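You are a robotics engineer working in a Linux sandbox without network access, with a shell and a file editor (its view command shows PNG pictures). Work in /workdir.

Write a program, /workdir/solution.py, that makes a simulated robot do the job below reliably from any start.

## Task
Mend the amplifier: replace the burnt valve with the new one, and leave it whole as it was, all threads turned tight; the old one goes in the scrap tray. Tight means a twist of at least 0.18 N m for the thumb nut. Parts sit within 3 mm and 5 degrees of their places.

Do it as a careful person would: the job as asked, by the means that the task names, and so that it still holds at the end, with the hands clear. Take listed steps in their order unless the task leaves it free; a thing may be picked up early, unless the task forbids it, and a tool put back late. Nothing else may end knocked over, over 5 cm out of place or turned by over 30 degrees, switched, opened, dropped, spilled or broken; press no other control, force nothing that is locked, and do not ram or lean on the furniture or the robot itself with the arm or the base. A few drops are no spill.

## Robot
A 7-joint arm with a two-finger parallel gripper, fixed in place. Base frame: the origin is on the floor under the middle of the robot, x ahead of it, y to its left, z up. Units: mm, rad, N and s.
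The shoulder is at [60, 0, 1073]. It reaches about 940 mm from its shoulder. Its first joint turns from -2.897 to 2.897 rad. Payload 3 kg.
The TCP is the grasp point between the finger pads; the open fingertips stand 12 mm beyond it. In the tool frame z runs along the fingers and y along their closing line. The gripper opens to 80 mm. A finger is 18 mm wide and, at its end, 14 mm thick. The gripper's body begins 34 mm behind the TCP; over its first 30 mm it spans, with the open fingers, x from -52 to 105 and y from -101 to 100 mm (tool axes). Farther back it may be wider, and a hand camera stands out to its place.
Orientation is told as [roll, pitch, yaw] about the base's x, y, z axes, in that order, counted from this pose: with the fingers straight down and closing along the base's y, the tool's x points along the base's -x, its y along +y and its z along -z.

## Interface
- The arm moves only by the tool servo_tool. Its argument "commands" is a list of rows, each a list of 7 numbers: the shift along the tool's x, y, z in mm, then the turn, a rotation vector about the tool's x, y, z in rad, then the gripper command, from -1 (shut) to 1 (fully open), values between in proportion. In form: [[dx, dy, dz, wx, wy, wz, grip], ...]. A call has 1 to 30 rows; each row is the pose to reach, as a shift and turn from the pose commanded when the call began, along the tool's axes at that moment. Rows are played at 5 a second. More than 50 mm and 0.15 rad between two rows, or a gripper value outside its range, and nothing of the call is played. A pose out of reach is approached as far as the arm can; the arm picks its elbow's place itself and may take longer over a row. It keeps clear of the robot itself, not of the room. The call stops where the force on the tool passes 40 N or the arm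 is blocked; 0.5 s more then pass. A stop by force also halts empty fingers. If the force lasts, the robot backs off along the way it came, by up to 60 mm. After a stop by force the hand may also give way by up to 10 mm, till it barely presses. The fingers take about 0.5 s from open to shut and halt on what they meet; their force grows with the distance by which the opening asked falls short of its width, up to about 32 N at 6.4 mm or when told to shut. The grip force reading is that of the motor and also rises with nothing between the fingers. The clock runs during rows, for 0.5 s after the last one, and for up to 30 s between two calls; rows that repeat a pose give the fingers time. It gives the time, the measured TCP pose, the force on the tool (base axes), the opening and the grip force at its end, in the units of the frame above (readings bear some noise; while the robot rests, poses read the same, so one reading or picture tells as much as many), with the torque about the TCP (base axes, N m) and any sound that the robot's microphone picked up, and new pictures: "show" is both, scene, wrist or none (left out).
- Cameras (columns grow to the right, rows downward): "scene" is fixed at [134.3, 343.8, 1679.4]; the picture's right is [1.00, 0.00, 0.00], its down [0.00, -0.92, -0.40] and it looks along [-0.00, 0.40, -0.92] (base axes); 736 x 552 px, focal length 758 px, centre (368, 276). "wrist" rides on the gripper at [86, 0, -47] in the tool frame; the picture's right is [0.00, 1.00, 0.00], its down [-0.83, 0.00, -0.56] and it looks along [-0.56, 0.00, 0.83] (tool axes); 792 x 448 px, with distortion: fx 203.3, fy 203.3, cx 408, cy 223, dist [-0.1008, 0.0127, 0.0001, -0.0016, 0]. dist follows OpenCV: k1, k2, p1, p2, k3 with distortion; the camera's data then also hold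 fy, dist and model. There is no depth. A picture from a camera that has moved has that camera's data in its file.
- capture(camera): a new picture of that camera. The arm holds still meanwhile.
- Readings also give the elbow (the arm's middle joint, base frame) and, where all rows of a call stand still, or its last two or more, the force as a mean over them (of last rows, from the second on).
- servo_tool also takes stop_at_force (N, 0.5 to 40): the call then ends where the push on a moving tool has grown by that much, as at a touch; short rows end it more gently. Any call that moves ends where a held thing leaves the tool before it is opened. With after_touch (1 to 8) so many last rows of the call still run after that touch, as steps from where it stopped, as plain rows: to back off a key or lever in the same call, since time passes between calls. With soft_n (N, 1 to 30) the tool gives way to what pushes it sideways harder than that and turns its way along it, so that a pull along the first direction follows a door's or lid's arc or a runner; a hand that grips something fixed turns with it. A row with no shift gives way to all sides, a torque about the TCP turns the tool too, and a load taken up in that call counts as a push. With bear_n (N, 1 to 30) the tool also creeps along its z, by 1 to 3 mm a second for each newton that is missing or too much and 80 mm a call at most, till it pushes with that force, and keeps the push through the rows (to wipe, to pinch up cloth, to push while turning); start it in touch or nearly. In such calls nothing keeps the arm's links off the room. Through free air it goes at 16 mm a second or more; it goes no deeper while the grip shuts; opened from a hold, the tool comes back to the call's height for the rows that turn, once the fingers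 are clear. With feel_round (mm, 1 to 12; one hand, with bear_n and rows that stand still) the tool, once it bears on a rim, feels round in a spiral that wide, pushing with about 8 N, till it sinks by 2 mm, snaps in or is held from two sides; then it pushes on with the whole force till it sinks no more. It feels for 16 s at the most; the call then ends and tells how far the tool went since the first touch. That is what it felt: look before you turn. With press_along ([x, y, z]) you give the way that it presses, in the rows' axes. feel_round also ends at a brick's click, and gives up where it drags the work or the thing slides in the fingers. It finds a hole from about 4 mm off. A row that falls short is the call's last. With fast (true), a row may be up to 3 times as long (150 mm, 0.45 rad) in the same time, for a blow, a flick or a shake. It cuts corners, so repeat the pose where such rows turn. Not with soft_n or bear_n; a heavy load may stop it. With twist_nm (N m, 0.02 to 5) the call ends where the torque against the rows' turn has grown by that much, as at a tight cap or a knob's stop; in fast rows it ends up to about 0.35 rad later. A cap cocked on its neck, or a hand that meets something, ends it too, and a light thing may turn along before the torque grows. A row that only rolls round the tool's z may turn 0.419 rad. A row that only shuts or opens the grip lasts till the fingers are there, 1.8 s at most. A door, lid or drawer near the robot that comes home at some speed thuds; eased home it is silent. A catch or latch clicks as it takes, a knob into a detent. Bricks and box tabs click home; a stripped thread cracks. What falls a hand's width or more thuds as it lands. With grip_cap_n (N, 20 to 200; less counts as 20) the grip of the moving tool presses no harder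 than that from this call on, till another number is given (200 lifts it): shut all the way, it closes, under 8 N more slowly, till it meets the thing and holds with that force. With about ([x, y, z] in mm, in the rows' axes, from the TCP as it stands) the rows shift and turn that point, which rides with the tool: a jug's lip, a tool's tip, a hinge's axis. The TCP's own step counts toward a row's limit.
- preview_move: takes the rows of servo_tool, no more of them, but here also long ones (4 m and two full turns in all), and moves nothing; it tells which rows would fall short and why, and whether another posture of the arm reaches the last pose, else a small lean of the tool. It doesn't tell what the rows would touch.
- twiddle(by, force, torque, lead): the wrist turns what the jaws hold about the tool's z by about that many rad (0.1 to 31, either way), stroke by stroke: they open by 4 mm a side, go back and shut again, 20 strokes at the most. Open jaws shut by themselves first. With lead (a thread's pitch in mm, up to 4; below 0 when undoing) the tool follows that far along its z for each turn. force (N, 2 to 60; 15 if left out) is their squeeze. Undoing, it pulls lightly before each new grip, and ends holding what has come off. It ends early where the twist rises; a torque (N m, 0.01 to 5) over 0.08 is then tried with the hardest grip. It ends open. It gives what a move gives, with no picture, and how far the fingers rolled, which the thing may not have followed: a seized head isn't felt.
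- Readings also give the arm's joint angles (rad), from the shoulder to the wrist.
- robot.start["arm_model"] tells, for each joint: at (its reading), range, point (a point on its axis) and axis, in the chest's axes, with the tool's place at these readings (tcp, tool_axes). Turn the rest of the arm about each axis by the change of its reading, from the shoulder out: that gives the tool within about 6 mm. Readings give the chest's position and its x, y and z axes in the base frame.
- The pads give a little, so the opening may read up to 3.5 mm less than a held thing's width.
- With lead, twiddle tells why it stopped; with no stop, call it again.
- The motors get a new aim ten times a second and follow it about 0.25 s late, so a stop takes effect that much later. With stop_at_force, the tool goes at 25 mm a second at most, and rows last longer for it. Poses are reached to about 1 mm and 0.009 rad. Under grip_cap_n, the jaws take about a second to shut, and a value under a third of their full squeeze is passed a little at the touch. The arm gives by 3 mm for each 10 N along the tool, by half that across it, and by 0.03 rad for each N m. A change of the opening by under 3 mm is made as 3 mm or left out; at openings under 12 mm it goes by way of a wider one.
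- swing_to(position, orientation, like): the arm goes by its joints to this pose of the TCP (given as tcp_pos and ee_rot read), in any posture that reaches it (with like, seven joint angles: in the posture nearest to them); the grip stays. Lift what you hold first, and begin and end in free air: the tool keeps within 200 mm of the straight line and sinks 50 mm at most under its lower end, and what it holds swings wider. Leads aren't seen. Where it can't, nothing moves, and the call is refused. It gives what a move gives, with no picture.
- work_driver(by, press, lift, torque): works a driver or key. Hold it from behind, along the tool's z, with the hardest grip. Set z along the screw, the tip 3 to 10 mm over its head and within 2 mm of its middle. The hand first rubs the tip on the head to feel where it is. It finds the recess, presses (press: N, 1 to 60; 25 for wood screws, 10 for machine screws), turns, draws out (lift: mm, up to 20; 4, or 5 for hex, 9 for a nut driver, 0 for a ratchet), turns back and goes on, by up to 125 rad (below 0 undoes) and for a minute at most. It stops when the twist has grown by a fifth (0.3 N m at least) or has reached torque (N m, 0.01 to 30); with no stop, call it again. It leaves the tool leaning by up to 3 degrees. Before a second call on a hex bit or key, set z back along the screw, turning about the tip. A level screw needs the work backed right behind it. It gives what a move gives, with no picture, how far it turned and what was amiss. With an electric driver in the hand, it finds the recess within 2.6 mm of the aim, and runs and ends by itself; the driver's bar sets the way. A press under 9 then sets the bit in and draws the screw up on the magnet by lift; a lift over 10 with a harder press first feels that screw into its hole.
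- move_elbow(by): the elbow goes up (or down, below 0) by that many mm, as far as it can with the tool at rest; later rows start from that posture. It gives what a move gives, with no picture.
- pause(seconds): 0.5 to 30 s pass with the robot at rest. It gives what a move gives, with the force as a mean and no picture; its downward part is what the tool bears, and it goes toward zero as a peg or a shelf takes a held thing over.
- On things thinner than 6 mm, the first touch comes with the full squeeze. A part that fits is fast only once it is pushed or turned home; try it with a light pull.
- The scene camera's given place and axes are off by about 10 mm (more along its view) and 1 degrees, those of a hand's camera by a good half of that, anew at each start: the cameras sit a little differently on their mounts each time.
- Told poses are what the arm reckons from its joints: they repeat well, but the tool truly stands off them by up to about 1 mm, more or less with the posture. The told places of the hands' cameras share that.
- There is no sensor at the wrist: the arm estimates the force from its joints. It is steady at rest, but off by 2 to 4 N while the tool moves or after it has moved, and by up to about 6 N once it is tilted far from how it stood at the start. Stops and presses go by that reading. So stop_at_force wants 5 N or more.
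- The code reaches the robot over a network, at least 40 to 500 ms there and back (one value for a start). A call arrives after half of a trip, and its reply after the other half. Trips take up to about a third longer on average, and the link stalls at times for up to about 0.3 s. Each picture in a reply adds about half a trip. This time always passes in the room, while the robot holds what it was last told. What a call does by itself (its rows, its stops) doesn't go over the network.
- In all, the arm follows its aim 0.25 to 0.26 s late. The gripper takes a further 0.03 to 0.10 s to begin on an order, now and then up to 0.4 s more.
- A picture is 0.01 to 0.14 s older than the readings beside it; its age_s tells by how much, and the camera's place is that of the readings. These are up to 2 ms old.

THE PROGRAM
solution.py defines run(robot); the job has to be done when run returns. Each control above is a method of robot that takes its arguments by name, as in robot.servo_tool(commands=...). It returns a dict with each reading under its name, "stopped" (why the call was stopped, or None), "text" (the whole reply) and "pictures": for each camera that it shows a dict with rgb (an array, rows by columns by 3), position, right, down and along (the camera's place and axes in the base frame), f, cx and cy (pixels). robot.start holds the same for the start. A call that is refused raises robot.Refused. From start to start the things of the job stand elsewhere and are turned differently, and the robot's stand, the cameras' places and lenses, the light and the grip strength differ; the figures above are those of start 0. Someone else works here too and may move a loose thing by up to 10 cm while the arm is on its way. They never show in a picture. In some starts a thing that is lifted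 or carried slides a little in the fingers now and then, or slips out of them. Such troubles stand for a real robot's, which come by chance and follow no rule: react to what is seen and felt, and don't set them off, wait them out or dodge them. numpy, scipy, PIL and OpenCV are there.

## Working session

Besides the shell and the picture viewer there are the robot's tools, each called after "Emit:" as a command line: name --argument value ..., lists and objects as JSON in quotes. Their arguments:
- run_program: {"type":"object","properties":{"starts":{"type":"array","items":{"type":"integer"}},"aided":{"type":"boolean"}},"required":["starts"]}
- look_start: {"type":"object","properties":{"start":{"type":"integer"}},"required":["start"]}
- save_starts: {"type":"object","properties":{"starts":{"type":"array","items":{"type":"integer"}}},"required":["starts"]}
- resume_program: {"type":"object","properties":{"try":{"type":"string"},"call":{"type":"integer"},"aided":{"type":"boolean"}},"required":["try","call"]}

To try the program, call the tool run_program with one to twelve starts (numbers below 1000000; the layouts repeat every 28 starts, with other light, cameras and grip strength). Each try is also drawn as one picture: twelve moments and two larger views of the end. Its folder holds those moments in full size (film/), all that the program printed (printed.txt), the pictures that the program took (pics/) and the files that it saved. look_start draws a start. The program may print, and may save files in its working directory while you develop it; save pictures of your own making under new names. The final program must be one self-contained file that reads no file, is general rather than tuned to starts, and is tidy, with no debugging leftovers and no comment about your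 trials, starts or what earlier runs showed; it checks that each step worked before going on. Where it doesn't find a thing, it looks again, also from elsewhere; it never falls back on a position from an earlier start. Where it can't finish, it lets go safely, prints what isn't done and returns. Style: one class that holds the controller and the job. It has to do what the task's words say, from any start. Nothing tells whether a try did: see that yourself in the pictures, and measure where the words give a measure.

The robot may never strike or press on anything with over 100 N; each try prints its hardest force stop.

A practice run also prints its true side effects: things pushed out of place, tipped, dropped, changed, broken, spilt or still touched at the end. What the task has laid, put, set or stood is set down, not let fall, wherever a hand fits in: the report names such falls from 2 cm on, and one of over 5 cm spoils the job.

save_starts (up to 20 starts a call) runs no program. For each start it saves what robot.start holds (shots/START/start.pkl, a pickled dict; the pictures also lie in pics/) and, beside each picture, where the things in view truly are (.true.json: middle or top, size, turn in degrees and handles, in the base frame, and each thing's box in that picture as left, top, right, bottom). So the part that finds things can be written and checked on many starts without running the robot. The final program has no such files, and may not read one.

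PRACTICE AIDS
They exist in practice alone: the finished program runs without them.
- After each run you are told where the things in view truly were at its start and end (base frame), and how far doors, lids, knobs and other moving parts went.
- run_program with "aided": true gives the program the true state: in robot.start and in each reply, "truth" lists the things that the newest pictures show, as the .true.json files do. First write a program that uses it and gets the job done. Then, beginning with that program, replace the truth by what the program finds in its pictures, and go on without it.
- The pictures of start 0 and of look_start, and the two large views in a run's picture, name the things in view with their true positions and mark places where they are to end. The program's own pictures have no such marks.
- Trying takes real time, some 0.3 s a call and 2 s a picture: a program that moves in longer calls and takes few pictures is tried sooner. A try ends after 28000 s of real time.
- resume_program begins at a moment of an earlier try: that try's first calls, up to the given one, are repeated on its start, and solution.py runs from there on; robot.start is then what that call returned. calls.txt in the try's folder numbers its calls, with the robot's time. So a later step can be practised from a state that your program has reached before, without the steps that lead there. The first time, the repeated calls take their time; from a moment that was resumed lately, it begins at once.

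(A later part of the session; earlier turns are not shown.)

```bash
                    self.where[name] = pose
                    return close
                del self.where[name]
        raise RuntimeError(f'the {name} was not found')

    # ---- Taking and laying down

    def check_grip(self):
        if self.held and self.reply['grip_width'] < 15:
            name, self.where[self.held], self.held = self.held, self.load, None
            raise RuntimeError(f'the {name} slipped out of the fingers')

    def shut_on(self, name):
        self.jaws(0)
        if abs(self.reply['grip_width'] - PARTS[name].width) > 6:
            raise RuntimeError(f'the fingers missed the {name}')
        self.in_hand = inv(self.tool) @ self.where.pop(name)
        self.held = name

    def let_go(self, opening):
        if self.held:
            self.where[self.held], self.held = self.load, None
        self.jaws(opening)

    def measure_load(self):
        """Measures how the part sits between the fingers. Returns how well its outline fits."""
        view, part = self.look(), PARTS[self.held]
        guess = self.in_hand
        faces = getattr(part, 'held_faces', part.faces)
        blockers = [block((-10, 10), (-10, 10), (33, 76))] if part is VALVE else []
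        x, share = fit_outlines([view], lambda x, v: v.eye @ self.tool @ motion(x) @ guess, faces,
                                [3, 1, 3, .01, .05, .02], (10, 6, 3, 2, 2), blockers)
        self.in_hand = motion(x) @ guess
        return share

    def descend_on(self, name, hold, opening, views):
        """Brings the open fingers round a thing, after a last look from just above it."""
        self.jaws(opening)
        self.travel(shift(z=45) @ self.where[name] @ hold)
        view = self.look()
        pose, share = self.refine(name, self.where[name], [view], (8, 4, 2))
        if share < .4:
            raise RuntimeError(f'the {name} is no longer where it was')
        self.where[name], _ = self.refine(name, self.where[name], views + [view])
        goal = self.where[name] @ hold
        self.arrive(shift(z=32) @ goal, .5)
        if self.feel(goal, step=3) and self.tool[2, 3] > goal[2, 3] + 4:
            raise RuntimeError(f'something is in the way of the fingers at the {name}')
        self.arrive(shift(z=max(0, self.tool[2, 3] - goal[2, 3])) @ goal, .6)

    def choose(self, options):
        """The reachable one with the highest score among (score, tool pose, ...) options, or None."""
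        for option in sorted(options, key=lambda option: -option[0])[:40]:
            if self.posture(option[1]) is not None and self.posture(shift(z=200) @ option[1]) is not None:
                return option
        return None

    def lay_down(self, goal, opening):
        """Lowers the held part at a tool pose till it rests, lets go and rises."""
        self.travel(shift(z=15) @ goal)
        if not self.feel(shift(z=-12) @ goal, 7):
            raise RuntimeError(f'nothing bears the {self.held}')
        self.let_go(opening)
        self.rise(self.tool[2, 3] + 45)

    def kept_free(self):
        """Points that the arm will pass through later."""
        clouds = [self.side.points]
        if 'new valve' in self.where:
            clouds.append(carry(self.where['new valve'] @ sideways(62, math.pi, .14), hand_points(44)))
        if 'tray' in self.where:
            clouds.append(carry(self.where['tray'], skin([block((-100, 100), (-105, 105), (55, 120)),
                                                          block((-80, 80), (-60, 60), (0, 55))], 15)))
        return np.vstack(clouds)

    def park(self):
        """Sets the nut or the cage down on a free part of the bench."""
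        part, opening = PARTS[self.held], PARTS[self.held].width + 20
        blocks, later, options = self.obstacles(), self.kept_free(), []
        blocks = [b for b in blocks if b is not BENCH]
        points = np.vstack([carry(inv(self.in_hand), hand_points(opening)[::3]), skin(part.blocks, 10)])
        tool_yaw = math.atan2(*inv(self.in_hand)[1::-1, 0])
        (x0, x1), (y0, y1) = FREE_BENCH
        for x, y, yaw in itertools.product(range(x0, x1, 20), range(y0, y1, 20), np.arange(4) * math.pi / 2):
            pose = shift(x, y) @ turn(z=yaw - tool_yaw)
            foot = carry(pose, corners(part.blocks[0]))
            edge = min(foot[:, 0].min() - x0, x1 - foot[:, 0].max(), foot[:, 1].min() - y0, y1 - foot[:, 1].max())
            if edge < 0 or clearance(foot, blocks) < 12:
                continue
            gap = clearance(carry(pose, points), blocks)
            if gap > 10:
                score = min(gap, 35) + min(clearance(later, placed(pose, part.blocks)), 35) + min(edge, 40) / 3
                turned = norm(rotvec(pose @ inv(self.load)))
                options.append((score - math.hypot(x, y) / 100 - turned, pose @ inv(self.in_hand)))
        choice = self.choose(options)
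        if choice is None:
            raise RuntimeError(f'there is no room for the {self.held}')
        self.lay_down(choice[1], opening)

    def pick_up(self, name, height):
        """Takes the nut or the cage from the bench, from above."""
        views, opening = self.locate(name), PARTS[name].width + 20
        blocks, points = [b for b in self.obstacles(name) if b is not BENCH], hand_points(opening)
        holds = [overhead(0, 0, height, yaw) for yaw in np.radians(range(0, 360, 30 if name == 'nut' else 180))]
        options = [(min(clearance(carry(self.where[name] @ hold, points), blocks), 20)
                    - norm(rotvec(inv(self.tool) @ self.where[name] @ hold)), self.where[name] @ hold, hold)
                   for hold in holds]
        choice = self.choose([option for option in options if option[0] > 0])
        if choice is None:
            raise RuntimeError(f'the fingers have no room round the {name}')
        self.descend_on(name, choice[2], opening, views)
        self.shut_on(name)
        self.rise(self.tool[2, 3] + 30)

    # ---- The nut

    def over_stud(self, height):
        """The tool's pose over the nut's place, with the wrist in the middle of its range."""
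        x, y, _ = carry(inv(self.frame) @ self.chest, self.arm['point'][0])
        return overhead(*self.home['nut'][:2, 3], height, math.atan2(-y, -x) + .3)

    def twiddle(self, **options):
        self.reply = self.robot.twiddle(**options)
        return self.reply['stopped'] or ''

    def unscrew_nut(self):
        self.home['nut'] = self.where['nut']
        self.descend_on('nut', inv(self.home['nut']) @ self.over_stud(CAGE_TOP + 15), 42, [])
        self.shut_on('nut')
        self.measure_load()
        self.home['nut'], self.home_height = shift(*self.load[:3, 3]), self.tool[2, 3]
        self.let_go(36)
        for _ in range(8):
            self.arrive(self.over_stud(self.tool[2, 3]), .6)
            if 'come off' in self.twiddle(by=-12.5, force=20, lead=-THREAD_PITCH, torque=.6):
                self.opening, self.held = 0., 'nut'
                del self.where['nut']
                self.rise(CAGE_TOP + 50)
                self.measure_load()
                return
            self.opening = 36.
        raise RuntimeError('the nut does not come off')

    def start_nut(self):
        """Lowers the held nut over the stud onto the start of its thread."""
        self.travel(self.over_stud(CAGE_TOP + 45))
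        self.measure_load()
        facing = self.over_stud(0)
        for dx, dy in [(0, 0)] + [(r * math.cos(a), r * math.sin(a)) for r in (1.3, 2.6) for a in np.arange(0, 6.28, 1.4 / r)]:
            offset = carry(facing @ shift(dx, dy), self.in_hand[:3, 3]) - facing[:3, 3]
            goal = shift(*-offset) @ self.over_stud(self.home['nut'][2, 3])
            self.arrive(shift(z=17) @ goal, .35)
            self.feel(goal, 7)
            if self.tool[2, 3] < goal[2, 3] + THREAD_LENGTH + 3:
                return
            self.rise(goal[2, 3] + 20)
        raise RuntimeError('the nut does not go over the stud')

    def screw_nut(self):
        self.start_nut()
        self.where['nut'], self.held = self.home['nut'], None
        for _ in range(8):
            stop = self.twiddle(by=12.5, force=15, lead=THREAD_PITCH, torque=.22)
            self.opening = 36.
            self.arrive(self.over_stud(max(self.tool[2, 3], self.home_height)), .6)
            if stop:
                break

    def stroke(self, count):
        """Turns the wrist clockwise in small steps. Returns the twist read after each."""
        twists = []
        for _ in range(count):
            self.nudge(yaw=-.04)
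            twists.append(self.reply['moment'][2])
        return np.array(twists)

    def tighten_nut(self):
        start = self.over_stud(self.home_height) @ turn(z=-.4)
        self.arrive(start, .5)
        idle = self.stroke(20)[4:].mean()
        for _ in range(4):
            self.arrive(start, .5)
            self.jaws(0)
            twist = self.stroke(20)[8:].mean() - idle
            self.jaws(40)
            if twist > TIGHT + .04:
                return
        raise RuntimeError('the nut does not come tight')

    # ---- The cage

    def lift_cage(self):
        holds = [overhead(0, 0, 77, yaw) for yaw in (math.pi, 0)]
        choice = self.choose([(-k, self.where['cage'] @ hold, hold) for k, hold in enumerate(holds)])
        self.descend_on('cage', choice[2], 74, [])
        self.shut_on('cage')
        self.measure_load()
        self.home['cage'], self.cage_tool = self.load, self.tool
        self.move(shift(z=20) @ self.tool, 5)
        self.rise(CAGE_TOP + 120)

    def fit_cage(self):
        self.measure_load()
        self.travel(shift(z=135) @ self.cage_tool)
        self.measure_load()
        if (self.load[:3, 0] @ self.home['cage'][:3, 0]) < 0:
            self.in_hand = self.in_hand @ turn(z=math.pi)
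        goal = self.home['cage'] @ inv(self.in_hand)
        self.arrive(shift(z=115) @ goal, .5)
        if self.feel(shift(z=20) @ goal, step=4):
            raise RuntimeError('the cage does not go over the valves')
        self.arrive(shift(z=18) @ goal, .35)
        self.feel(shift(z=-4) @ goal)
        if self.tool[2, 3] > goal[2, 3] + 1.8:
            raise RuntimeError('the cage does not sit down')
        self.let_go(74)
        self.rise(CAGE_TOP + 50)

    # ---- The valves

    def plan_side(self):
        """Chooses the direction from which the hand takes a valve in the socket."""
        best = -np.inf
        blocks = self.obstacles('cage', 'nut')
        for azimuth in np.radians([-35, -42, -50, -57, -87, -92]):
            goal = SOCKET @ sideways(65, azimuth, .14)
            joints = self.posture(goal)
            if joints is None or self.posture(shift(z=130) @ goal @ shift(z=-60), joints) is None:
                continue
            hand = np.vstack([carry(goal @ shift(z=-back), hand_points(34)) for back in (0, 30, 60)])
            arm = np.vstack([self.arm_points(joints), carry(shift(*-60 * goal[:3, 2]), self.arm_points(joints))])
            gap = min(clearance(hand, blocks), clearance(arm, blocks) - 5)
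            score = min(gap, 5) + 20 * min(.4, abs(joints[:, None] - self.limits).min())
            if gap > 1 and score > best:
                best, self.side = score, SimpleNamespace(azimuth=azimuth, joints=joints, points=np.vstack([hand, arm]))
        if self.side is None:
            raise RuntimeError('the valve socket is out of reach')

    def pull_valve(self):
        self.where['burnt valve'] = SOCKET
        goal = SOCKET @ sideways(65, self.side.azimuth, .14)
        self.jaws(34)
        self.travel(goal @ shift(z=-55), self.side.joints)
        view = self.look()
        x, share = fit_outlines([view], lambda x, v: v.eye @ shift(*x) @ SOCKET, VALVE.held_faces, [2, 2, .5], (5, 3, 2))
        self.where['burnt valve'] = shift(*x) @ SOCKET
        goal = shift(*x) @ goal
        self.arrive(goal @ shift(z=-30), .5)
        self.feel(goal, step=3)
        self.arrive(goal, .5)
        self.shut_on('burnt valve')
        self.measure_load()
        self.home['valve'] = self.load
        self.move(shift(z=25) @ self.tool, 2)
        self.rise(self.tool[2, 3] + 80)
        self.measure_load()

    def lying(self, x, y, floor, yaw):
        return shift(x, y, floor + VALVE.level) @ turn(z=yaw) @ VALVE.rest

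    def rolled_under_hand(self):
        """The held valve's pose in the tool frame, rolled about its axis so that its -x side faces the palm."""
        z = inv(self.in_hand)[:3, 2]
        return self.in_hand @ turn(z=math.atan2(z[1], z[0]))

    def lay_in_tray(self):
        self.in_hand = self.rolled_under_hand()
        tray, blocks, points = self.where['tray'], self.obstacles(), hand_points(42)
        valve, options = skin(VALVE.blocks, 8), []
        walls = self.blocks_of('tray')[1:]
        for x, y, yaw, dip in itertools.product((-15, -5, 5, 15), (-12, 0, 12), np.radians([0, 25, 155, 180, 205, 335]),
                                                (0, .07)):
            pose = tray @ self.lying(x, y, 4, yaw) @ shift(z=11) @ turn(y=-dip) @ shift(z=-11)
            goal = pose @ inv(self.in_hand)
            gap = min(clearance(carry(shift(z=2) @ goal, points), blocks) + 3, clearance(carry(pose, valve), walls))
            options.append((gap - 10 * dip, goal))
        choice = self.choose([option for option in options if option[0] > 2])
        if choice is None:
            raise RuntimeError('the hand has no room over the tray')
        self.lay_down(choice[1], 42)

    def valve_holds(self, pose, holds, openings):
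        """Options (clearance, tool pose, hold, opening) for taking a lying valve."""
        blocks = [b for b in self.obstacles('new valve') if b is not BENCH]
        return [(min(clearance(carry(pose @ hold, hand_points(opening)), blocks), opening / 2 - 14) - penalty,
                 pose @ hold, hold, opening) for hold, penalty in holds for opening in openings]

    def take_new_valve(self):
        """Takes the new valve near its dome, with the camera on the dome's side, as the socket needs it."""
        ready = [(shift(x=-1.5) @ sideways(height, math.pi, slope), abs(height - 63) / 8 + abs(slope - .14) * 10)
                 for height in (60, 63, 66, 69) for slope in (.08, .14)]
        for _ in range(4):
            views = self.locate('new valve')
            self.note_things(views, ['holder'])
            pose = self.where['new valve']
            choice = self.choose([o for o in self.valve_holds(pose, ready, (36, 44)) if o[0] > 2])
            if choice:
                self.descend_on('new valve', *choice[2:], views)
                self.shut_on('new valve')
                self.rise(self.tool[2, 3] + 30)
                self.measure_load()
                return
            self.shift_valve(views, ready[3:4])
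        raise RuntimeError('the new valve cannot be taken')

    def shift_valve(self, views, ready):
        """Lays a badly placed valve where the hand has room to take it well."""
        pose = self.where['new valve']
        for lift in (1.5, 17):
            holds = [(shift(x=-lift) @ sideways(height, math.pi, 0) @ turn(z=flip) @ turn(y=lean), abs(height - 45) / 20)
                     for height in (40, 47, 54, 61, 68) for flip in (0, math.pi) for lean in (0, .15)]
            choice = self.choose([o for o in self.valve_holds(pose, holds, (36, 44)) if o[0] > .5])
            if choice:
                break
        else:
            raise RuntimeError('the fingers have no room round the new valve')
        self.descend_on('new valve', *choice[2:], views)
        self.shut_on('new valve')
        (x0, x1), (y0, y1) = FREE_BENCH
        blocks, options = [b for b in self.obstacles() if b is not BENCH], []
        valve = skin(VALVE.blocks, 10)
        for x, y, yaw in itertools.product(range(x0 + 55, x1 - 50, 25), range(y0 + 55, y1 - 50, 25), np.radians(range(0, 360, 45))):
            spot = self.lying(x, y, 0, yaw)
            if clearance(carry(spot, valve), blocks) > 25:
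                gap = clearance(np.vstack([carry(spot @ hold, hand_points(44)[::3]) for hold in (ready[0][0], inv(self.in_hand))]), blocks)
                cost = norm((spot - pose)[:3, 3]) / 30 + norm(rotvec(inv(pose) @ spot))
                options.append((min(gap, 15) - cost, spot @ ready[0][0], spot))
        choice = self.choose(options)
        if choice is None:
            raise RuntimeError('there is no room for the new valve')
        self.rise(self.tool[2, 3] + 20)
        self.lay_down(choice[2] @ inv(self.in_hand), 44)

    def seat_valve(self):
        self.in_hand = self.rolled_under_hand()
        seat = shift(*self.home['valve'][:3, 3]) @ turn(z=self.side.azimuth + math.pi)
        self.travel(shift(z=45) @ seat @ inv(self.in_hand), self.side.joints)
        self.measure_load()
        self.in_hand = self.rolled_under_hand()
        for dx, dy in [(0, 0), (2, 0), (-2, 0), (4, 0), (-4, 0), (0, 2), (0, -2)]:
            goal = seat @ shift(dx, dy) @ inv(self.in_hand)
            self.arrive(shift(z=17) @ goal, .4)
            self.feel(goal, 7)
            if self.tool[2, 3] < goal[2, 3] + 8:
                break
            self.rise(goal[2, 3] + 20)
        else:
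            raise RuntimeError('the valve does not go into the socket')
        idle = self.reply['force'][2]
        for _ in range(25):
            self.nudge(z=-1.2)
            if 'snap' in self.reply['text'] or self.reply['force'][2] > 28:
                break
        if 'snap' not in self.reply['text']:
            raise RuntimeError('the valve does not snap home')
        self.let_go(34)
        self.move(self.tool @ shift(z=-55), 10)

    # ---- The job

    def mend(self):
        self.find_amplifier()
        self.plan_side()
        self.unscrew_nut()
        self.park()
        self.lift_cage()
        self.park()
        self.locate('tray')
        self.pull_valve()
        self.lay_in_tray()
        self.take_new_valve()
        self.seat_valve()
        self.pick_up('cage', 77)
        self.fit_cage()
        self.pick_up('nut', 15)
        self.screw_nut()
        self.tighten_nut()
        self.rise(CRUISE)


def run(robot):
    Mender(robot).mend()
E
sed -i 's/return shift(\*six\[:3\]) @ turn(\*six\[3:\])/return shift(*six[:3]) @ turn(*six[3:6])/' dev/p1.py
cat > dev/wrap.py <<'E'


# ======== practice-only logging ========
import pickle as _pk, traceback as _tb, time as _time
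_Base = Mender
_fit = fit_outlines
_ST = SimpleNamespace(n=0, calls=0, tag='', truth={}, fits=[], save=True)
def _draw(view, pose, faces, blockers):
    ps = []
    for s, t in faces:
        P, px, n = outline(view, pose, s); seen = carry(pose, P)
        ps.append(px[in_frame(view, px) & ~hidden(seen, view.hand, 3) & ~hidden(seen, placed(pose, blockers), 1)])
    a = np.vstack(ps + [project(view, pose[None, :3, 3]).clip(5, 440)]); x0, y0 = np.maximum(a.min(0) - 25, 0).astype(int); x1, y1 = (a.max(0) + 25).astype(int)
    im = (255 * (view.rgb[y0:y1, x0:x1, ::-1] / 255) ** .7).astype(np.uint8); sc = 320 / max(im.shape[:2])
    im = cv2.resize(im, None, fx=sc, fy=sc, interpolation=cv2.INTER_CUBIC)
    for p in a: cv2.circle(im, tuple(np.round((p - [x0, y0] + .5) * sc - .5).astype(int).tolist()), 1, (0, 255, 0), -1)
    out = np.zeros((322, 322, 3), np.uint8); out[:im.shape[0], :im.shape[1]] = im; return out
def fit_outlines(views, pose_in, faces, spread, reaches, blockers=()):
    x, share = _fit(views, pose_in, faces, spread, reaches, blockers)
    _ST.last = (views[-1], pose_in(x, views[-1]), faces, blockers, share) if views else None
    return x, share
class _Rob:
    def __init__(s, robot): s.r = robot; s.start = robot.start; s.Refused = robot.Refused; s.seen(robot.start)
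    def seen(s, r):
        for t in r.get('truth') or []: _ST.truth[t['name']] = dict(t, call=_ST.calls)
    def __getattr__(s, name):
        def f(**kw):
            try: r = getattr(s.r, name)(**kw)
            except s.Refused as e: print('   refused', name, e); raise
            _ST.calls += 1; s.seen(r)
            extra = [l for l in r.get('text', '').split('\n') if 'heard' in l]
            st = r.get('stopped')
            if extra or (st and 'as much as was asked' not in st): print('   !', _ST.calls, name, st, extra, r.get('tcp_pos'), r.get('grip_width'))
            return r
        return f
_TN = {'nut': ('thumb nut', 8), 'cage': ('valve cage', 46), 'tray': ('scrap', 4), 'holder': ('valve holder', 9), 'new valve': ('new valve', 45.5), 'burnt valve': ('burnt valve', 45.5)}
def _f(a, n=1): return str(np.round(np.array(a, float), n).tolist()).replace(' ', '')
class Mender(_Base):
    def __init__(s, robot):
        super().__init__(_Rob(robot)); s.depth = 0; s.tiles = []; s.pics = []
    def err(s, name, pose):
        t = _ST.truth.get(_TN[name][0])
        if not t or t['call'] < _ST.calls - 1: return ''
        return f"err {_f(carry(pose, [0, 0, _TN[name][1]]) - carry(inv(s.frame), t.get('centre', t.get('top'))))} tilt {t.get('tilt')} vs {math.degrees(math.acos(min(1, pose[2, 2]))):.1f}"
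    def tile(s, tag):
        if _ST.last:
            im = _draw(*_ST.last[:4]); cv2.putText(im, f'{_ST.calls} {tag} {_ST.last[4]:.2f}', (3, 14), 0, .45, (0, 0, 255), 1); s.tiles.append(im)
    def look(s, camera='wrist'):
        v = super().look(camera)
        s.pics.append(dict(call=_ST.calls, stack=[f.name for f in _tb.extract_stack()[-14:-1] if f.name != 'w'], view={**vars(v), 'rgb': v.rgb.astype(np.uint8)}, tool=s.tool, frame=s.frame, mount=s.mount, held=s.held, in_hand=s.in_hand, where=dict(s.where), width=s.reply['grip_width'], truth={k: t for k, t in _ST.truth.items() if t['call'] == _ST.calls}))
        return v
    def finish(s):
        _pk.dump(s.pics, open('pics.pkl', 'wb'))
        if s.tiles:
            t = s.tiles + [np.zeros_like(s.tiles[0])] * (-len(s.tiles) % 6); cv2.imwrite('fits.png', np.vstack([np.hstack(t[i:i + 6]) for i in range(0, len(t), 6)]))
def _wrap(name, after=None):
    base = getattr(_Base, name, None)
    if base is None: return
    def w(s, *a, **k):
        if after is None: print(f"{_ST.calls} t{s.reply['time']:.0f} > {name} {[x for x in a if isinstance(x, str)]}")
        before = s.in_hand
        r = base(s, *a, **k)
        if after: print('  ', _ST.calls, name, after(s, a, r, before))
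        return r
    setattr(Mender, name, w)
for _n in 'find_amplifier plan_side unscrew_nut park lift_cage locate pull_valve lay_in_tray take_new_valve shift_valve slide_valve seat_valve pick_up fit_cage start_nut screw_nut tighten_nut recover inspect'.split(): _wrap(_n)
def _ml(s, a, r, before):
    s.tile(s.held); d = s.in_hand @ inv(before)
    return f"{s.held} share {_ST.last[4]:.2f} moved {_f(d[:3, 3])} {_f(np.degrees(rotvec(d)))} w {s.reply['grip_width']} {s.err(s.held, s.load)}"
_wrap('measure_load', _ml)
def _do(s, a, r, b):
    s.tile('descend ' + a[0]); return f"{a[0]} share {_ST.last[4]:.2f} tool {_f(s.tool[:3, 3])} open {s.opening}"
_wrap('descend_on', _do)
_wrap('spot', lambda s, a, r, b: f"{a[0]} {None if r is None else _f(r[:3, 3]) + ' ' + s.err(a[0], r)}")
_wrap('feel', lambda s, a, r, b: f"{r} at {_f(s.tool[:3, 3])} goal {_f(a[0][:3, 3])} F {s.reply['force']}")
_wrap('twiddle', lambda s, a, r, b: f"{_f(s.tool[:3, 3])} {r} rolled {s.reply.get('fingers rolled')} w {s.reply['grip_width']}")
_wrap('stroke', lambda s, a, r, b: f"{r[8:].mean():.3f} {_f(r, 2)}")
_wrap('calibrate', lambda s, a, r, b: f"{r} share {_ST.last and _ST.last[4]:.2f} {s.err('cage', shift(z=DECK)) if 'valve cage' in _ST.truth else ''} mount {_f(s.mount[:3, 3])}")
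_wrap('let_go', lambda s, a, r, b: f"tool {_f(s.tool[:3, 3])}")
def run(robot):
    m = Mender(robot); t0 = _time.process_time()
    try: m.mend()
    except Exception: print('FAILED', _tb.format_exc())
    print('END calls', _ST.calls, 'time', m.reply['time'], 'cpu', round(_time.process_time() - t0), 'side', m.side and round(math.degrees(m.side.azimuth)), m.side and _f(m.side.joints, 2))
    m.finish()
E
cat > dev/build.sh <<'E'
#!/bin/bash
cd /workdir; cat dev/p1.py dev/p2.py dev/p3.py > dev/sol.py
if [ "$1" = final ]; then cp dev/sol.py solution.py; else cat dev/sol.py dev/wrap.py $1 > solution.py; fi
python -c "import solution" && wc -l dev/sol.py
E
chmod +x dev/build.sh; dev/build.sh; python - <<'E'
import pickle
s=pickle.load(open('shots/0/start.pkl','rb')); print(s.keys(), s['chest position'], s['chest axes'], s['pictures']['scene'].keys())
E
```

```text
1048 dev/sol.py
dict_keys(['stopped', 'text', 'time', 'tcp_pos', 'ee_rot', 'force', 'moment', 'grip_width', 'grasp_force', 'joint angles', 'elbow', 'chest position', 'chest axes', 'pictures', 'arm_model']) [-0.0, 0.0, 1073.0] [[1.0, -0.0004, 0.0], [0.0004, 1.0, 0.0], [0.0, 0.0, 1.0]] dict_keys(['position', 'right', 'down', 'along', 'f', 'cx', 'cy', 'age_s', 'rgb'])
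```

```bash
cd /workdir && cat dev/build.sh && cat dev/p1.py
```

```text
#!/bin/bash
cd /workdir; cat dev/p1.py dev/p2.py dev/p3.py > dev/sol.py
if [ "$1" = final ]; then cp dev/sol.py solution.py; else cat dev/sol.py dev/wrap.py $1 > solution.py; fi
python -c "import solution" && wc -l dev/sol.py
"""Replaces the amplifier's burnt valve.

Units are mm, rad and N. Poses are 4 x 4 matrices. Once the amplifier is found, all work is done in
its frame: the origin is on the bench under the stud, x to the right, y to the back and z up.
"""
import itertools
import math
from types import SimpleNamespace

import cv2
import numpy as np
from numpy.linalg import inv, norm
from scipy.ndimage import uniform_filter1d
from scipy.spatial.transform import Rotation

DARK, YELLOW, RED, WOOD, BEIGE = (-1 / 3, -1 / 3, -1 / 3), (.5, .5, -1), (1, -.5, -.5), (1, 0, -1), (.5, .5, -.7)


def shift(x=0., y=0., z=0.):
    pose = np.eye(4)
    pose[:3, 3] = x, y, z
    return pose


def turn(x=0., y=0., z=0.):
    pose = np.eye(4)
    pose[:3, :3] = cv2.Rodrigues(np.array([x, y, z], float))[0]
    return pose


def motion(six):
    return shift(*six[:3]) @ turn(*six[3:6])


def rotvec(pose):
    return Rotation.from_matrix(pose[:3, :3]).as_rotvec()


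def carry(pose, points):
    return np.asarray(points, float) @ pose[:3, :3].T + pose[:3, 3]


def block(x, y, z, pose=np.eye(4)):
    """A box with the given extents along the axes of a pose."""
    low, high = np.sort(np.array([x, y, z], float)).T
    return SimpleNamespace(pose=pose @ shift(*(low + high) / 2), half=(high - low) / 2)


def placed(pose, blocks):
    return [SimpleNamespace(pose=pose @ b.pose, half=b.half) for b in blocks]


def corners(box):
    return carry(box.pose, box.half * list(itertools.product((-1, 1), repeat=3)))


def lathe(*profile):
    """The vertices of a round solid, from (radius, height) pairs."""
    angle = np.linspace(0, 2 * math.pi, 48, endpoint=False)
    return np.vstack([np.c_[r * np.cos(angle), r * np.sin(angle), np.full(48, z)] for r, z in profile])


def hidden(points, blocks, margin):
    """Which points, given in a camera's frame, lie behind one of the boxes."""
    covered = np.zeros(len(points), bool)
    for box in blocks:
        back = inv(box.pose)
        eye = back[:3, 3]
        ray = carry(back, points) - eye + 1e-9
        near, far = (-box.half - margin - eye) / ray, (box.half + margin - eye) / ray
        enter, leave = np.minimum(near, far).max(1), np.maximum(near, far).min(1)
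        covered |= (enter < leave) & (leave > 0) & (enter < 1 - 4 * (margin + 1) / norm(ray, axis=1))
    return covered


def project(view, points):
    """The pixels of points given in the camera's frame."""
    k1, k2, p1, p2, k3 = view.dist
    x, y = (points[:, :2] / np.maximum(points[:, 2:], 1)).T
    r = x * x + y * y
    gain = 1 + r * (k1 + r * (k2 + r * k3))
    bent = np.c_[x * gain + 2 * p1 * x * y + p2 * (r + 2 * x * x), y * gain + p1 * (r + 2 * y * y) + 2 * p2 * x * y]
    return bent * view.focal + view.centre


def in_frame(view, pixels):
    return ((pixels > 2) & (pixels < np.array(view.rgb.shape[1::-1]) - 3)).all(-1)


def colours(view, pixels):
    """The colours at an array (rows, columns, 2) of pixel positions."""
    return cv2.remap(view.rgb, pixels.astype(np.float32), None, cv2.INTER_LINEAR, borderMode=cv2.BORDER_REPLICATE)


def outline(view, pose, solid):
    """Points along the silhouette of a convex solid, with their pixels and outward normals."""
    seen = carry(pose, solid)
    flat = seen[:, :2] / np.maximum(seen[:, 2:], 1) * view.focal
    ring = cv2.convexHull(flat.astype(np.float32), returnPoints=False).ravel()
    ring = np.r_[ring, ring[0]]
    run = np.r_[0, np.cumsum(norm(np.diff(project(view, seen[ring]).clip(-500, 1500), axis=0), axis=1))]
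    stations = np.linspace(0, run[-1], int(np.clip(run[-1] / 2, 12, 300)), endpoint=False)
    points, ahead = (np.stack([np.interp(stations + step, run, axis) for axis in solid[ring].T], 1) for step in (0, .3))
    pixels = project(view, carry(pose, points))
    tangent = project(view, carry(pose, ahead)) - pixels
    return points, pixels, tangent[:, ::-1] * [1, -1] / (norm(tangent, axis=1, keepdims=True) + 1e-9)


def find_edges(view, pixels, normals, tint, reach):
    """How far along each normal the nearest strong edge lies, and its contrast.

    The tint weighs red, green and blue so that the inside scores higher than the outside;
    without one, any change of colour counts.
    """
    steps = np.arange(-reach - 1.5, reach + 1.6, .5)
    profile = colours(view, pixels[:, None] + normals[:, None] * steps[:, None])
    profile = uniform_filter1d(profile, 3, axis=0, mode='wrap')
    drop = profile[:, :-4] + profile[:, 1:-3] - profile[:, 3:-1] - profile[:, 4:]
    response = norm(drop, axis=2) / 3.5 if tint is None else drop @ np.array(tint) / 2
    level = uniform_filter1d(profile.max(2), 5, axis=1)[:, 2:-2] + 20 if tint == DARK else 1
    steps = steps[2:-2]
    peak = (response[:, 1:-1] >= response[:, :-2]) & (response[:, 1:-1] >= response[:, 2:])
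    score = peak * np.sqrt((response / level)[:, 1:-1].clip(0)) * np.exp(-.5 * (steps[1:-1] / reach) ** 2)
    rows, best = np.arange(len(pixels)), score.argmax(1) + 1
    before, top, after = (response[rows, best + k] for k in (-1, 0, 1))
    offset = steps[best] + .25 * np.clip((after - before) / (2 * top - before - after + 1e-6), -1, 1)
    return offset, top * (score.max(1) > 0)


def fit_outlines(views, pose_in, faces, spread, reaches, blockers=()):
    """Adjusts parameters till a model's outlines lie on the edges in the views.

    pose_in(x, view) is the model's pose in the view's camera frame, faces are (solid, tint) pairs,
    spread is how far each parameter is expected from 0 and reaches are the search ranges in pixels.
    Returns the parameters and the share of the visible outline that lies on an edge.
    """
    spread = np.array(spread, float)
    x = np.zeros(len(spread))
    for reach in reaches:
        marks = []
        for view in views:
            pose = pose_in(x, view)
            for solid, tint in faces:
                points, pixels, normals = outline(view, pose, solid)
                offset, contrast = find_edges(view, pixels, normals, tint, reach)
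                seen = carry(pose, points)
                free = in_frame(view, pixels) & (seen[:, 2] > 5) & ~hidden(seen, view.hand, 3)
                free &= ~hidden(seen, placed(pose, blockers), 1)
                goal = (pixels * normals).sum(1) + offset
                marks.append((view, points[free], normals[free], goal[free], ((contrast[free] - 3) / 12).clip(0, 1)))
        weight = np.concatenate([mark[4] for mark in marks])
        if weight.sum() < 8:
            return x, 0.

        def misses(trial):
            poses = {id(view): pose_in(trial, view) for view in views}
            return np.concatenate([(project(view, carry(poses[id(view)], points)) * normals).sum(1) - goal
                                   for view, points, normals, goal, _ in marks])

        for _ in range(4):
            miss = misses(x)
            slope = np.stack([(misses(x + step) - miss) * 100 for step in np.diag(spread) / 100], 1)
            trust = weight / (1 + (miss / (reach / 4)) ** 2)
            x = x - spread * np.linalg.solve((slope.T * trust) @ slope + np.eye(len(x)),
                                             slope.T @ (trust * miss) + x / spread)
    return x, float(np.mean((abs(miss) < 1) & (weight > .2)))


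def ground_plan(view, height, area, cell):
    """The picture laid on a level plane, the plane's points, and which of them the camera sees."""
    x, y = np.meshgrid(np.arange(*area[0], cell), np.arange(*area[1], cell))
    points = np.stack([x, y, np.full(x.shape, height)], -1)
    seen = carry(view.eye, points.reshape(-1, 3))
    pixels = project(view, seen)
    valid = in_frame(view, pixels) & (seen[:, 2] > 5) & ~hidden(seen, view.hand, 3)
    return colours(view, pixels.reshape(*x.shape, 2)), points, valid.reshape(x.shape)


def shade(rgb, tint):
    """One value per pixel: the darkness, or how strongly the tint's colour shows."""
    if tint == DARK:
        return -np.log(2 * rgb.max(-1) - rgb.min(-1) + 20)
    if tint == RED:
        return (rgb[..., 0] - 1.9 * rgb[..., 1]).clip(0) / (rgb.max(-1) + 25)
    return (np.minimum(rgb[..., 0], 1.3 * rgb[..., 1]) - 1.15 * rgb[..., 2]).clip(0) / (rgb.max(-1) + 25)


def slopes(image):
    return np.nan_to_num(np.stack(np.gradient(image), -1))


def match_plan(image, valid, patches, yaws, cell, noise):
    """Scores a pattern of (x range, y range, value) patches at every cell of a plan, by its values and
    by the direction of its edges. Returns the best score and its yaw for each cell."""
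    def correlate(a, b):
        return cv2.filter2D(a.astype(np.float32), -1, b.astype(np.float32), borderType=cv2.BORDER_CONSTANT)

    size = int(max(math.hypot(max(map(abs, x)), max(map(abs, y))) for x, y, _ in patches) / cell) + 1
    grid = np.mgrid[-size:size + 1, -size:size + 1] * cell
    edges = slopes(np.where(valid, image, np.nan))
    edges /= norm(edges, axis=2, keepdims=True) + noise / 3
    image = (image - np.median(image[valid])).clip(-noise) * valid
    scores = []
    for yaw in yaws:
        u, v = grid[1] * math.cos(yaw) + grid[0] * math.sin(yaw), grid[0] * math.cos(yaw) - grid[1] * math.sin(yaw)
        pattern = np.full(u.shape, np.nan)
        for (x0, x1), (y0, y1), value in patches:
            pattern[(u >= x0) & (u <= x1) & (v >= y0) & (v <= y1)] = value
        share, rim = np.isfinite(pattern) / np.isfinite(pattern).sum(), slopes(pattern)
        rim /= norm(rim, axis=2, keepdims=True) + .05
        pattern = np.nan_to_num((pattern - np.nanmean(pattern)) / np.nanstd(pattern))
        variance = correlate(image ** 2, share) - correlate(image, share) ** 2
        values = correlate(image, share * pattern) / np.sqrt(variance.clip(0) + noise ** 2)
        directions = sum(correlate(edges[..., k], rim[..., k]) for k in (0, 1)) / norm(rim, axis=2).sum()
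        scores.append(np.sqrt(values.clip(0) * directions.clip(0)) * valid)
    return np.max(scores, 0), np.asarray(yaws)[np.argmax(scores, 0)]


def peaks(score, count, least):
    """The cells of the highest separate maxima."""
    rows, columns = np.nonzero((score >= cv2.dilate(score, np.ones((15, 15), np.uint8))) & (score > least))
    return [(rows[k], columns[k]) for k in np.argsort(-score[rows, columns])[:count]]
```

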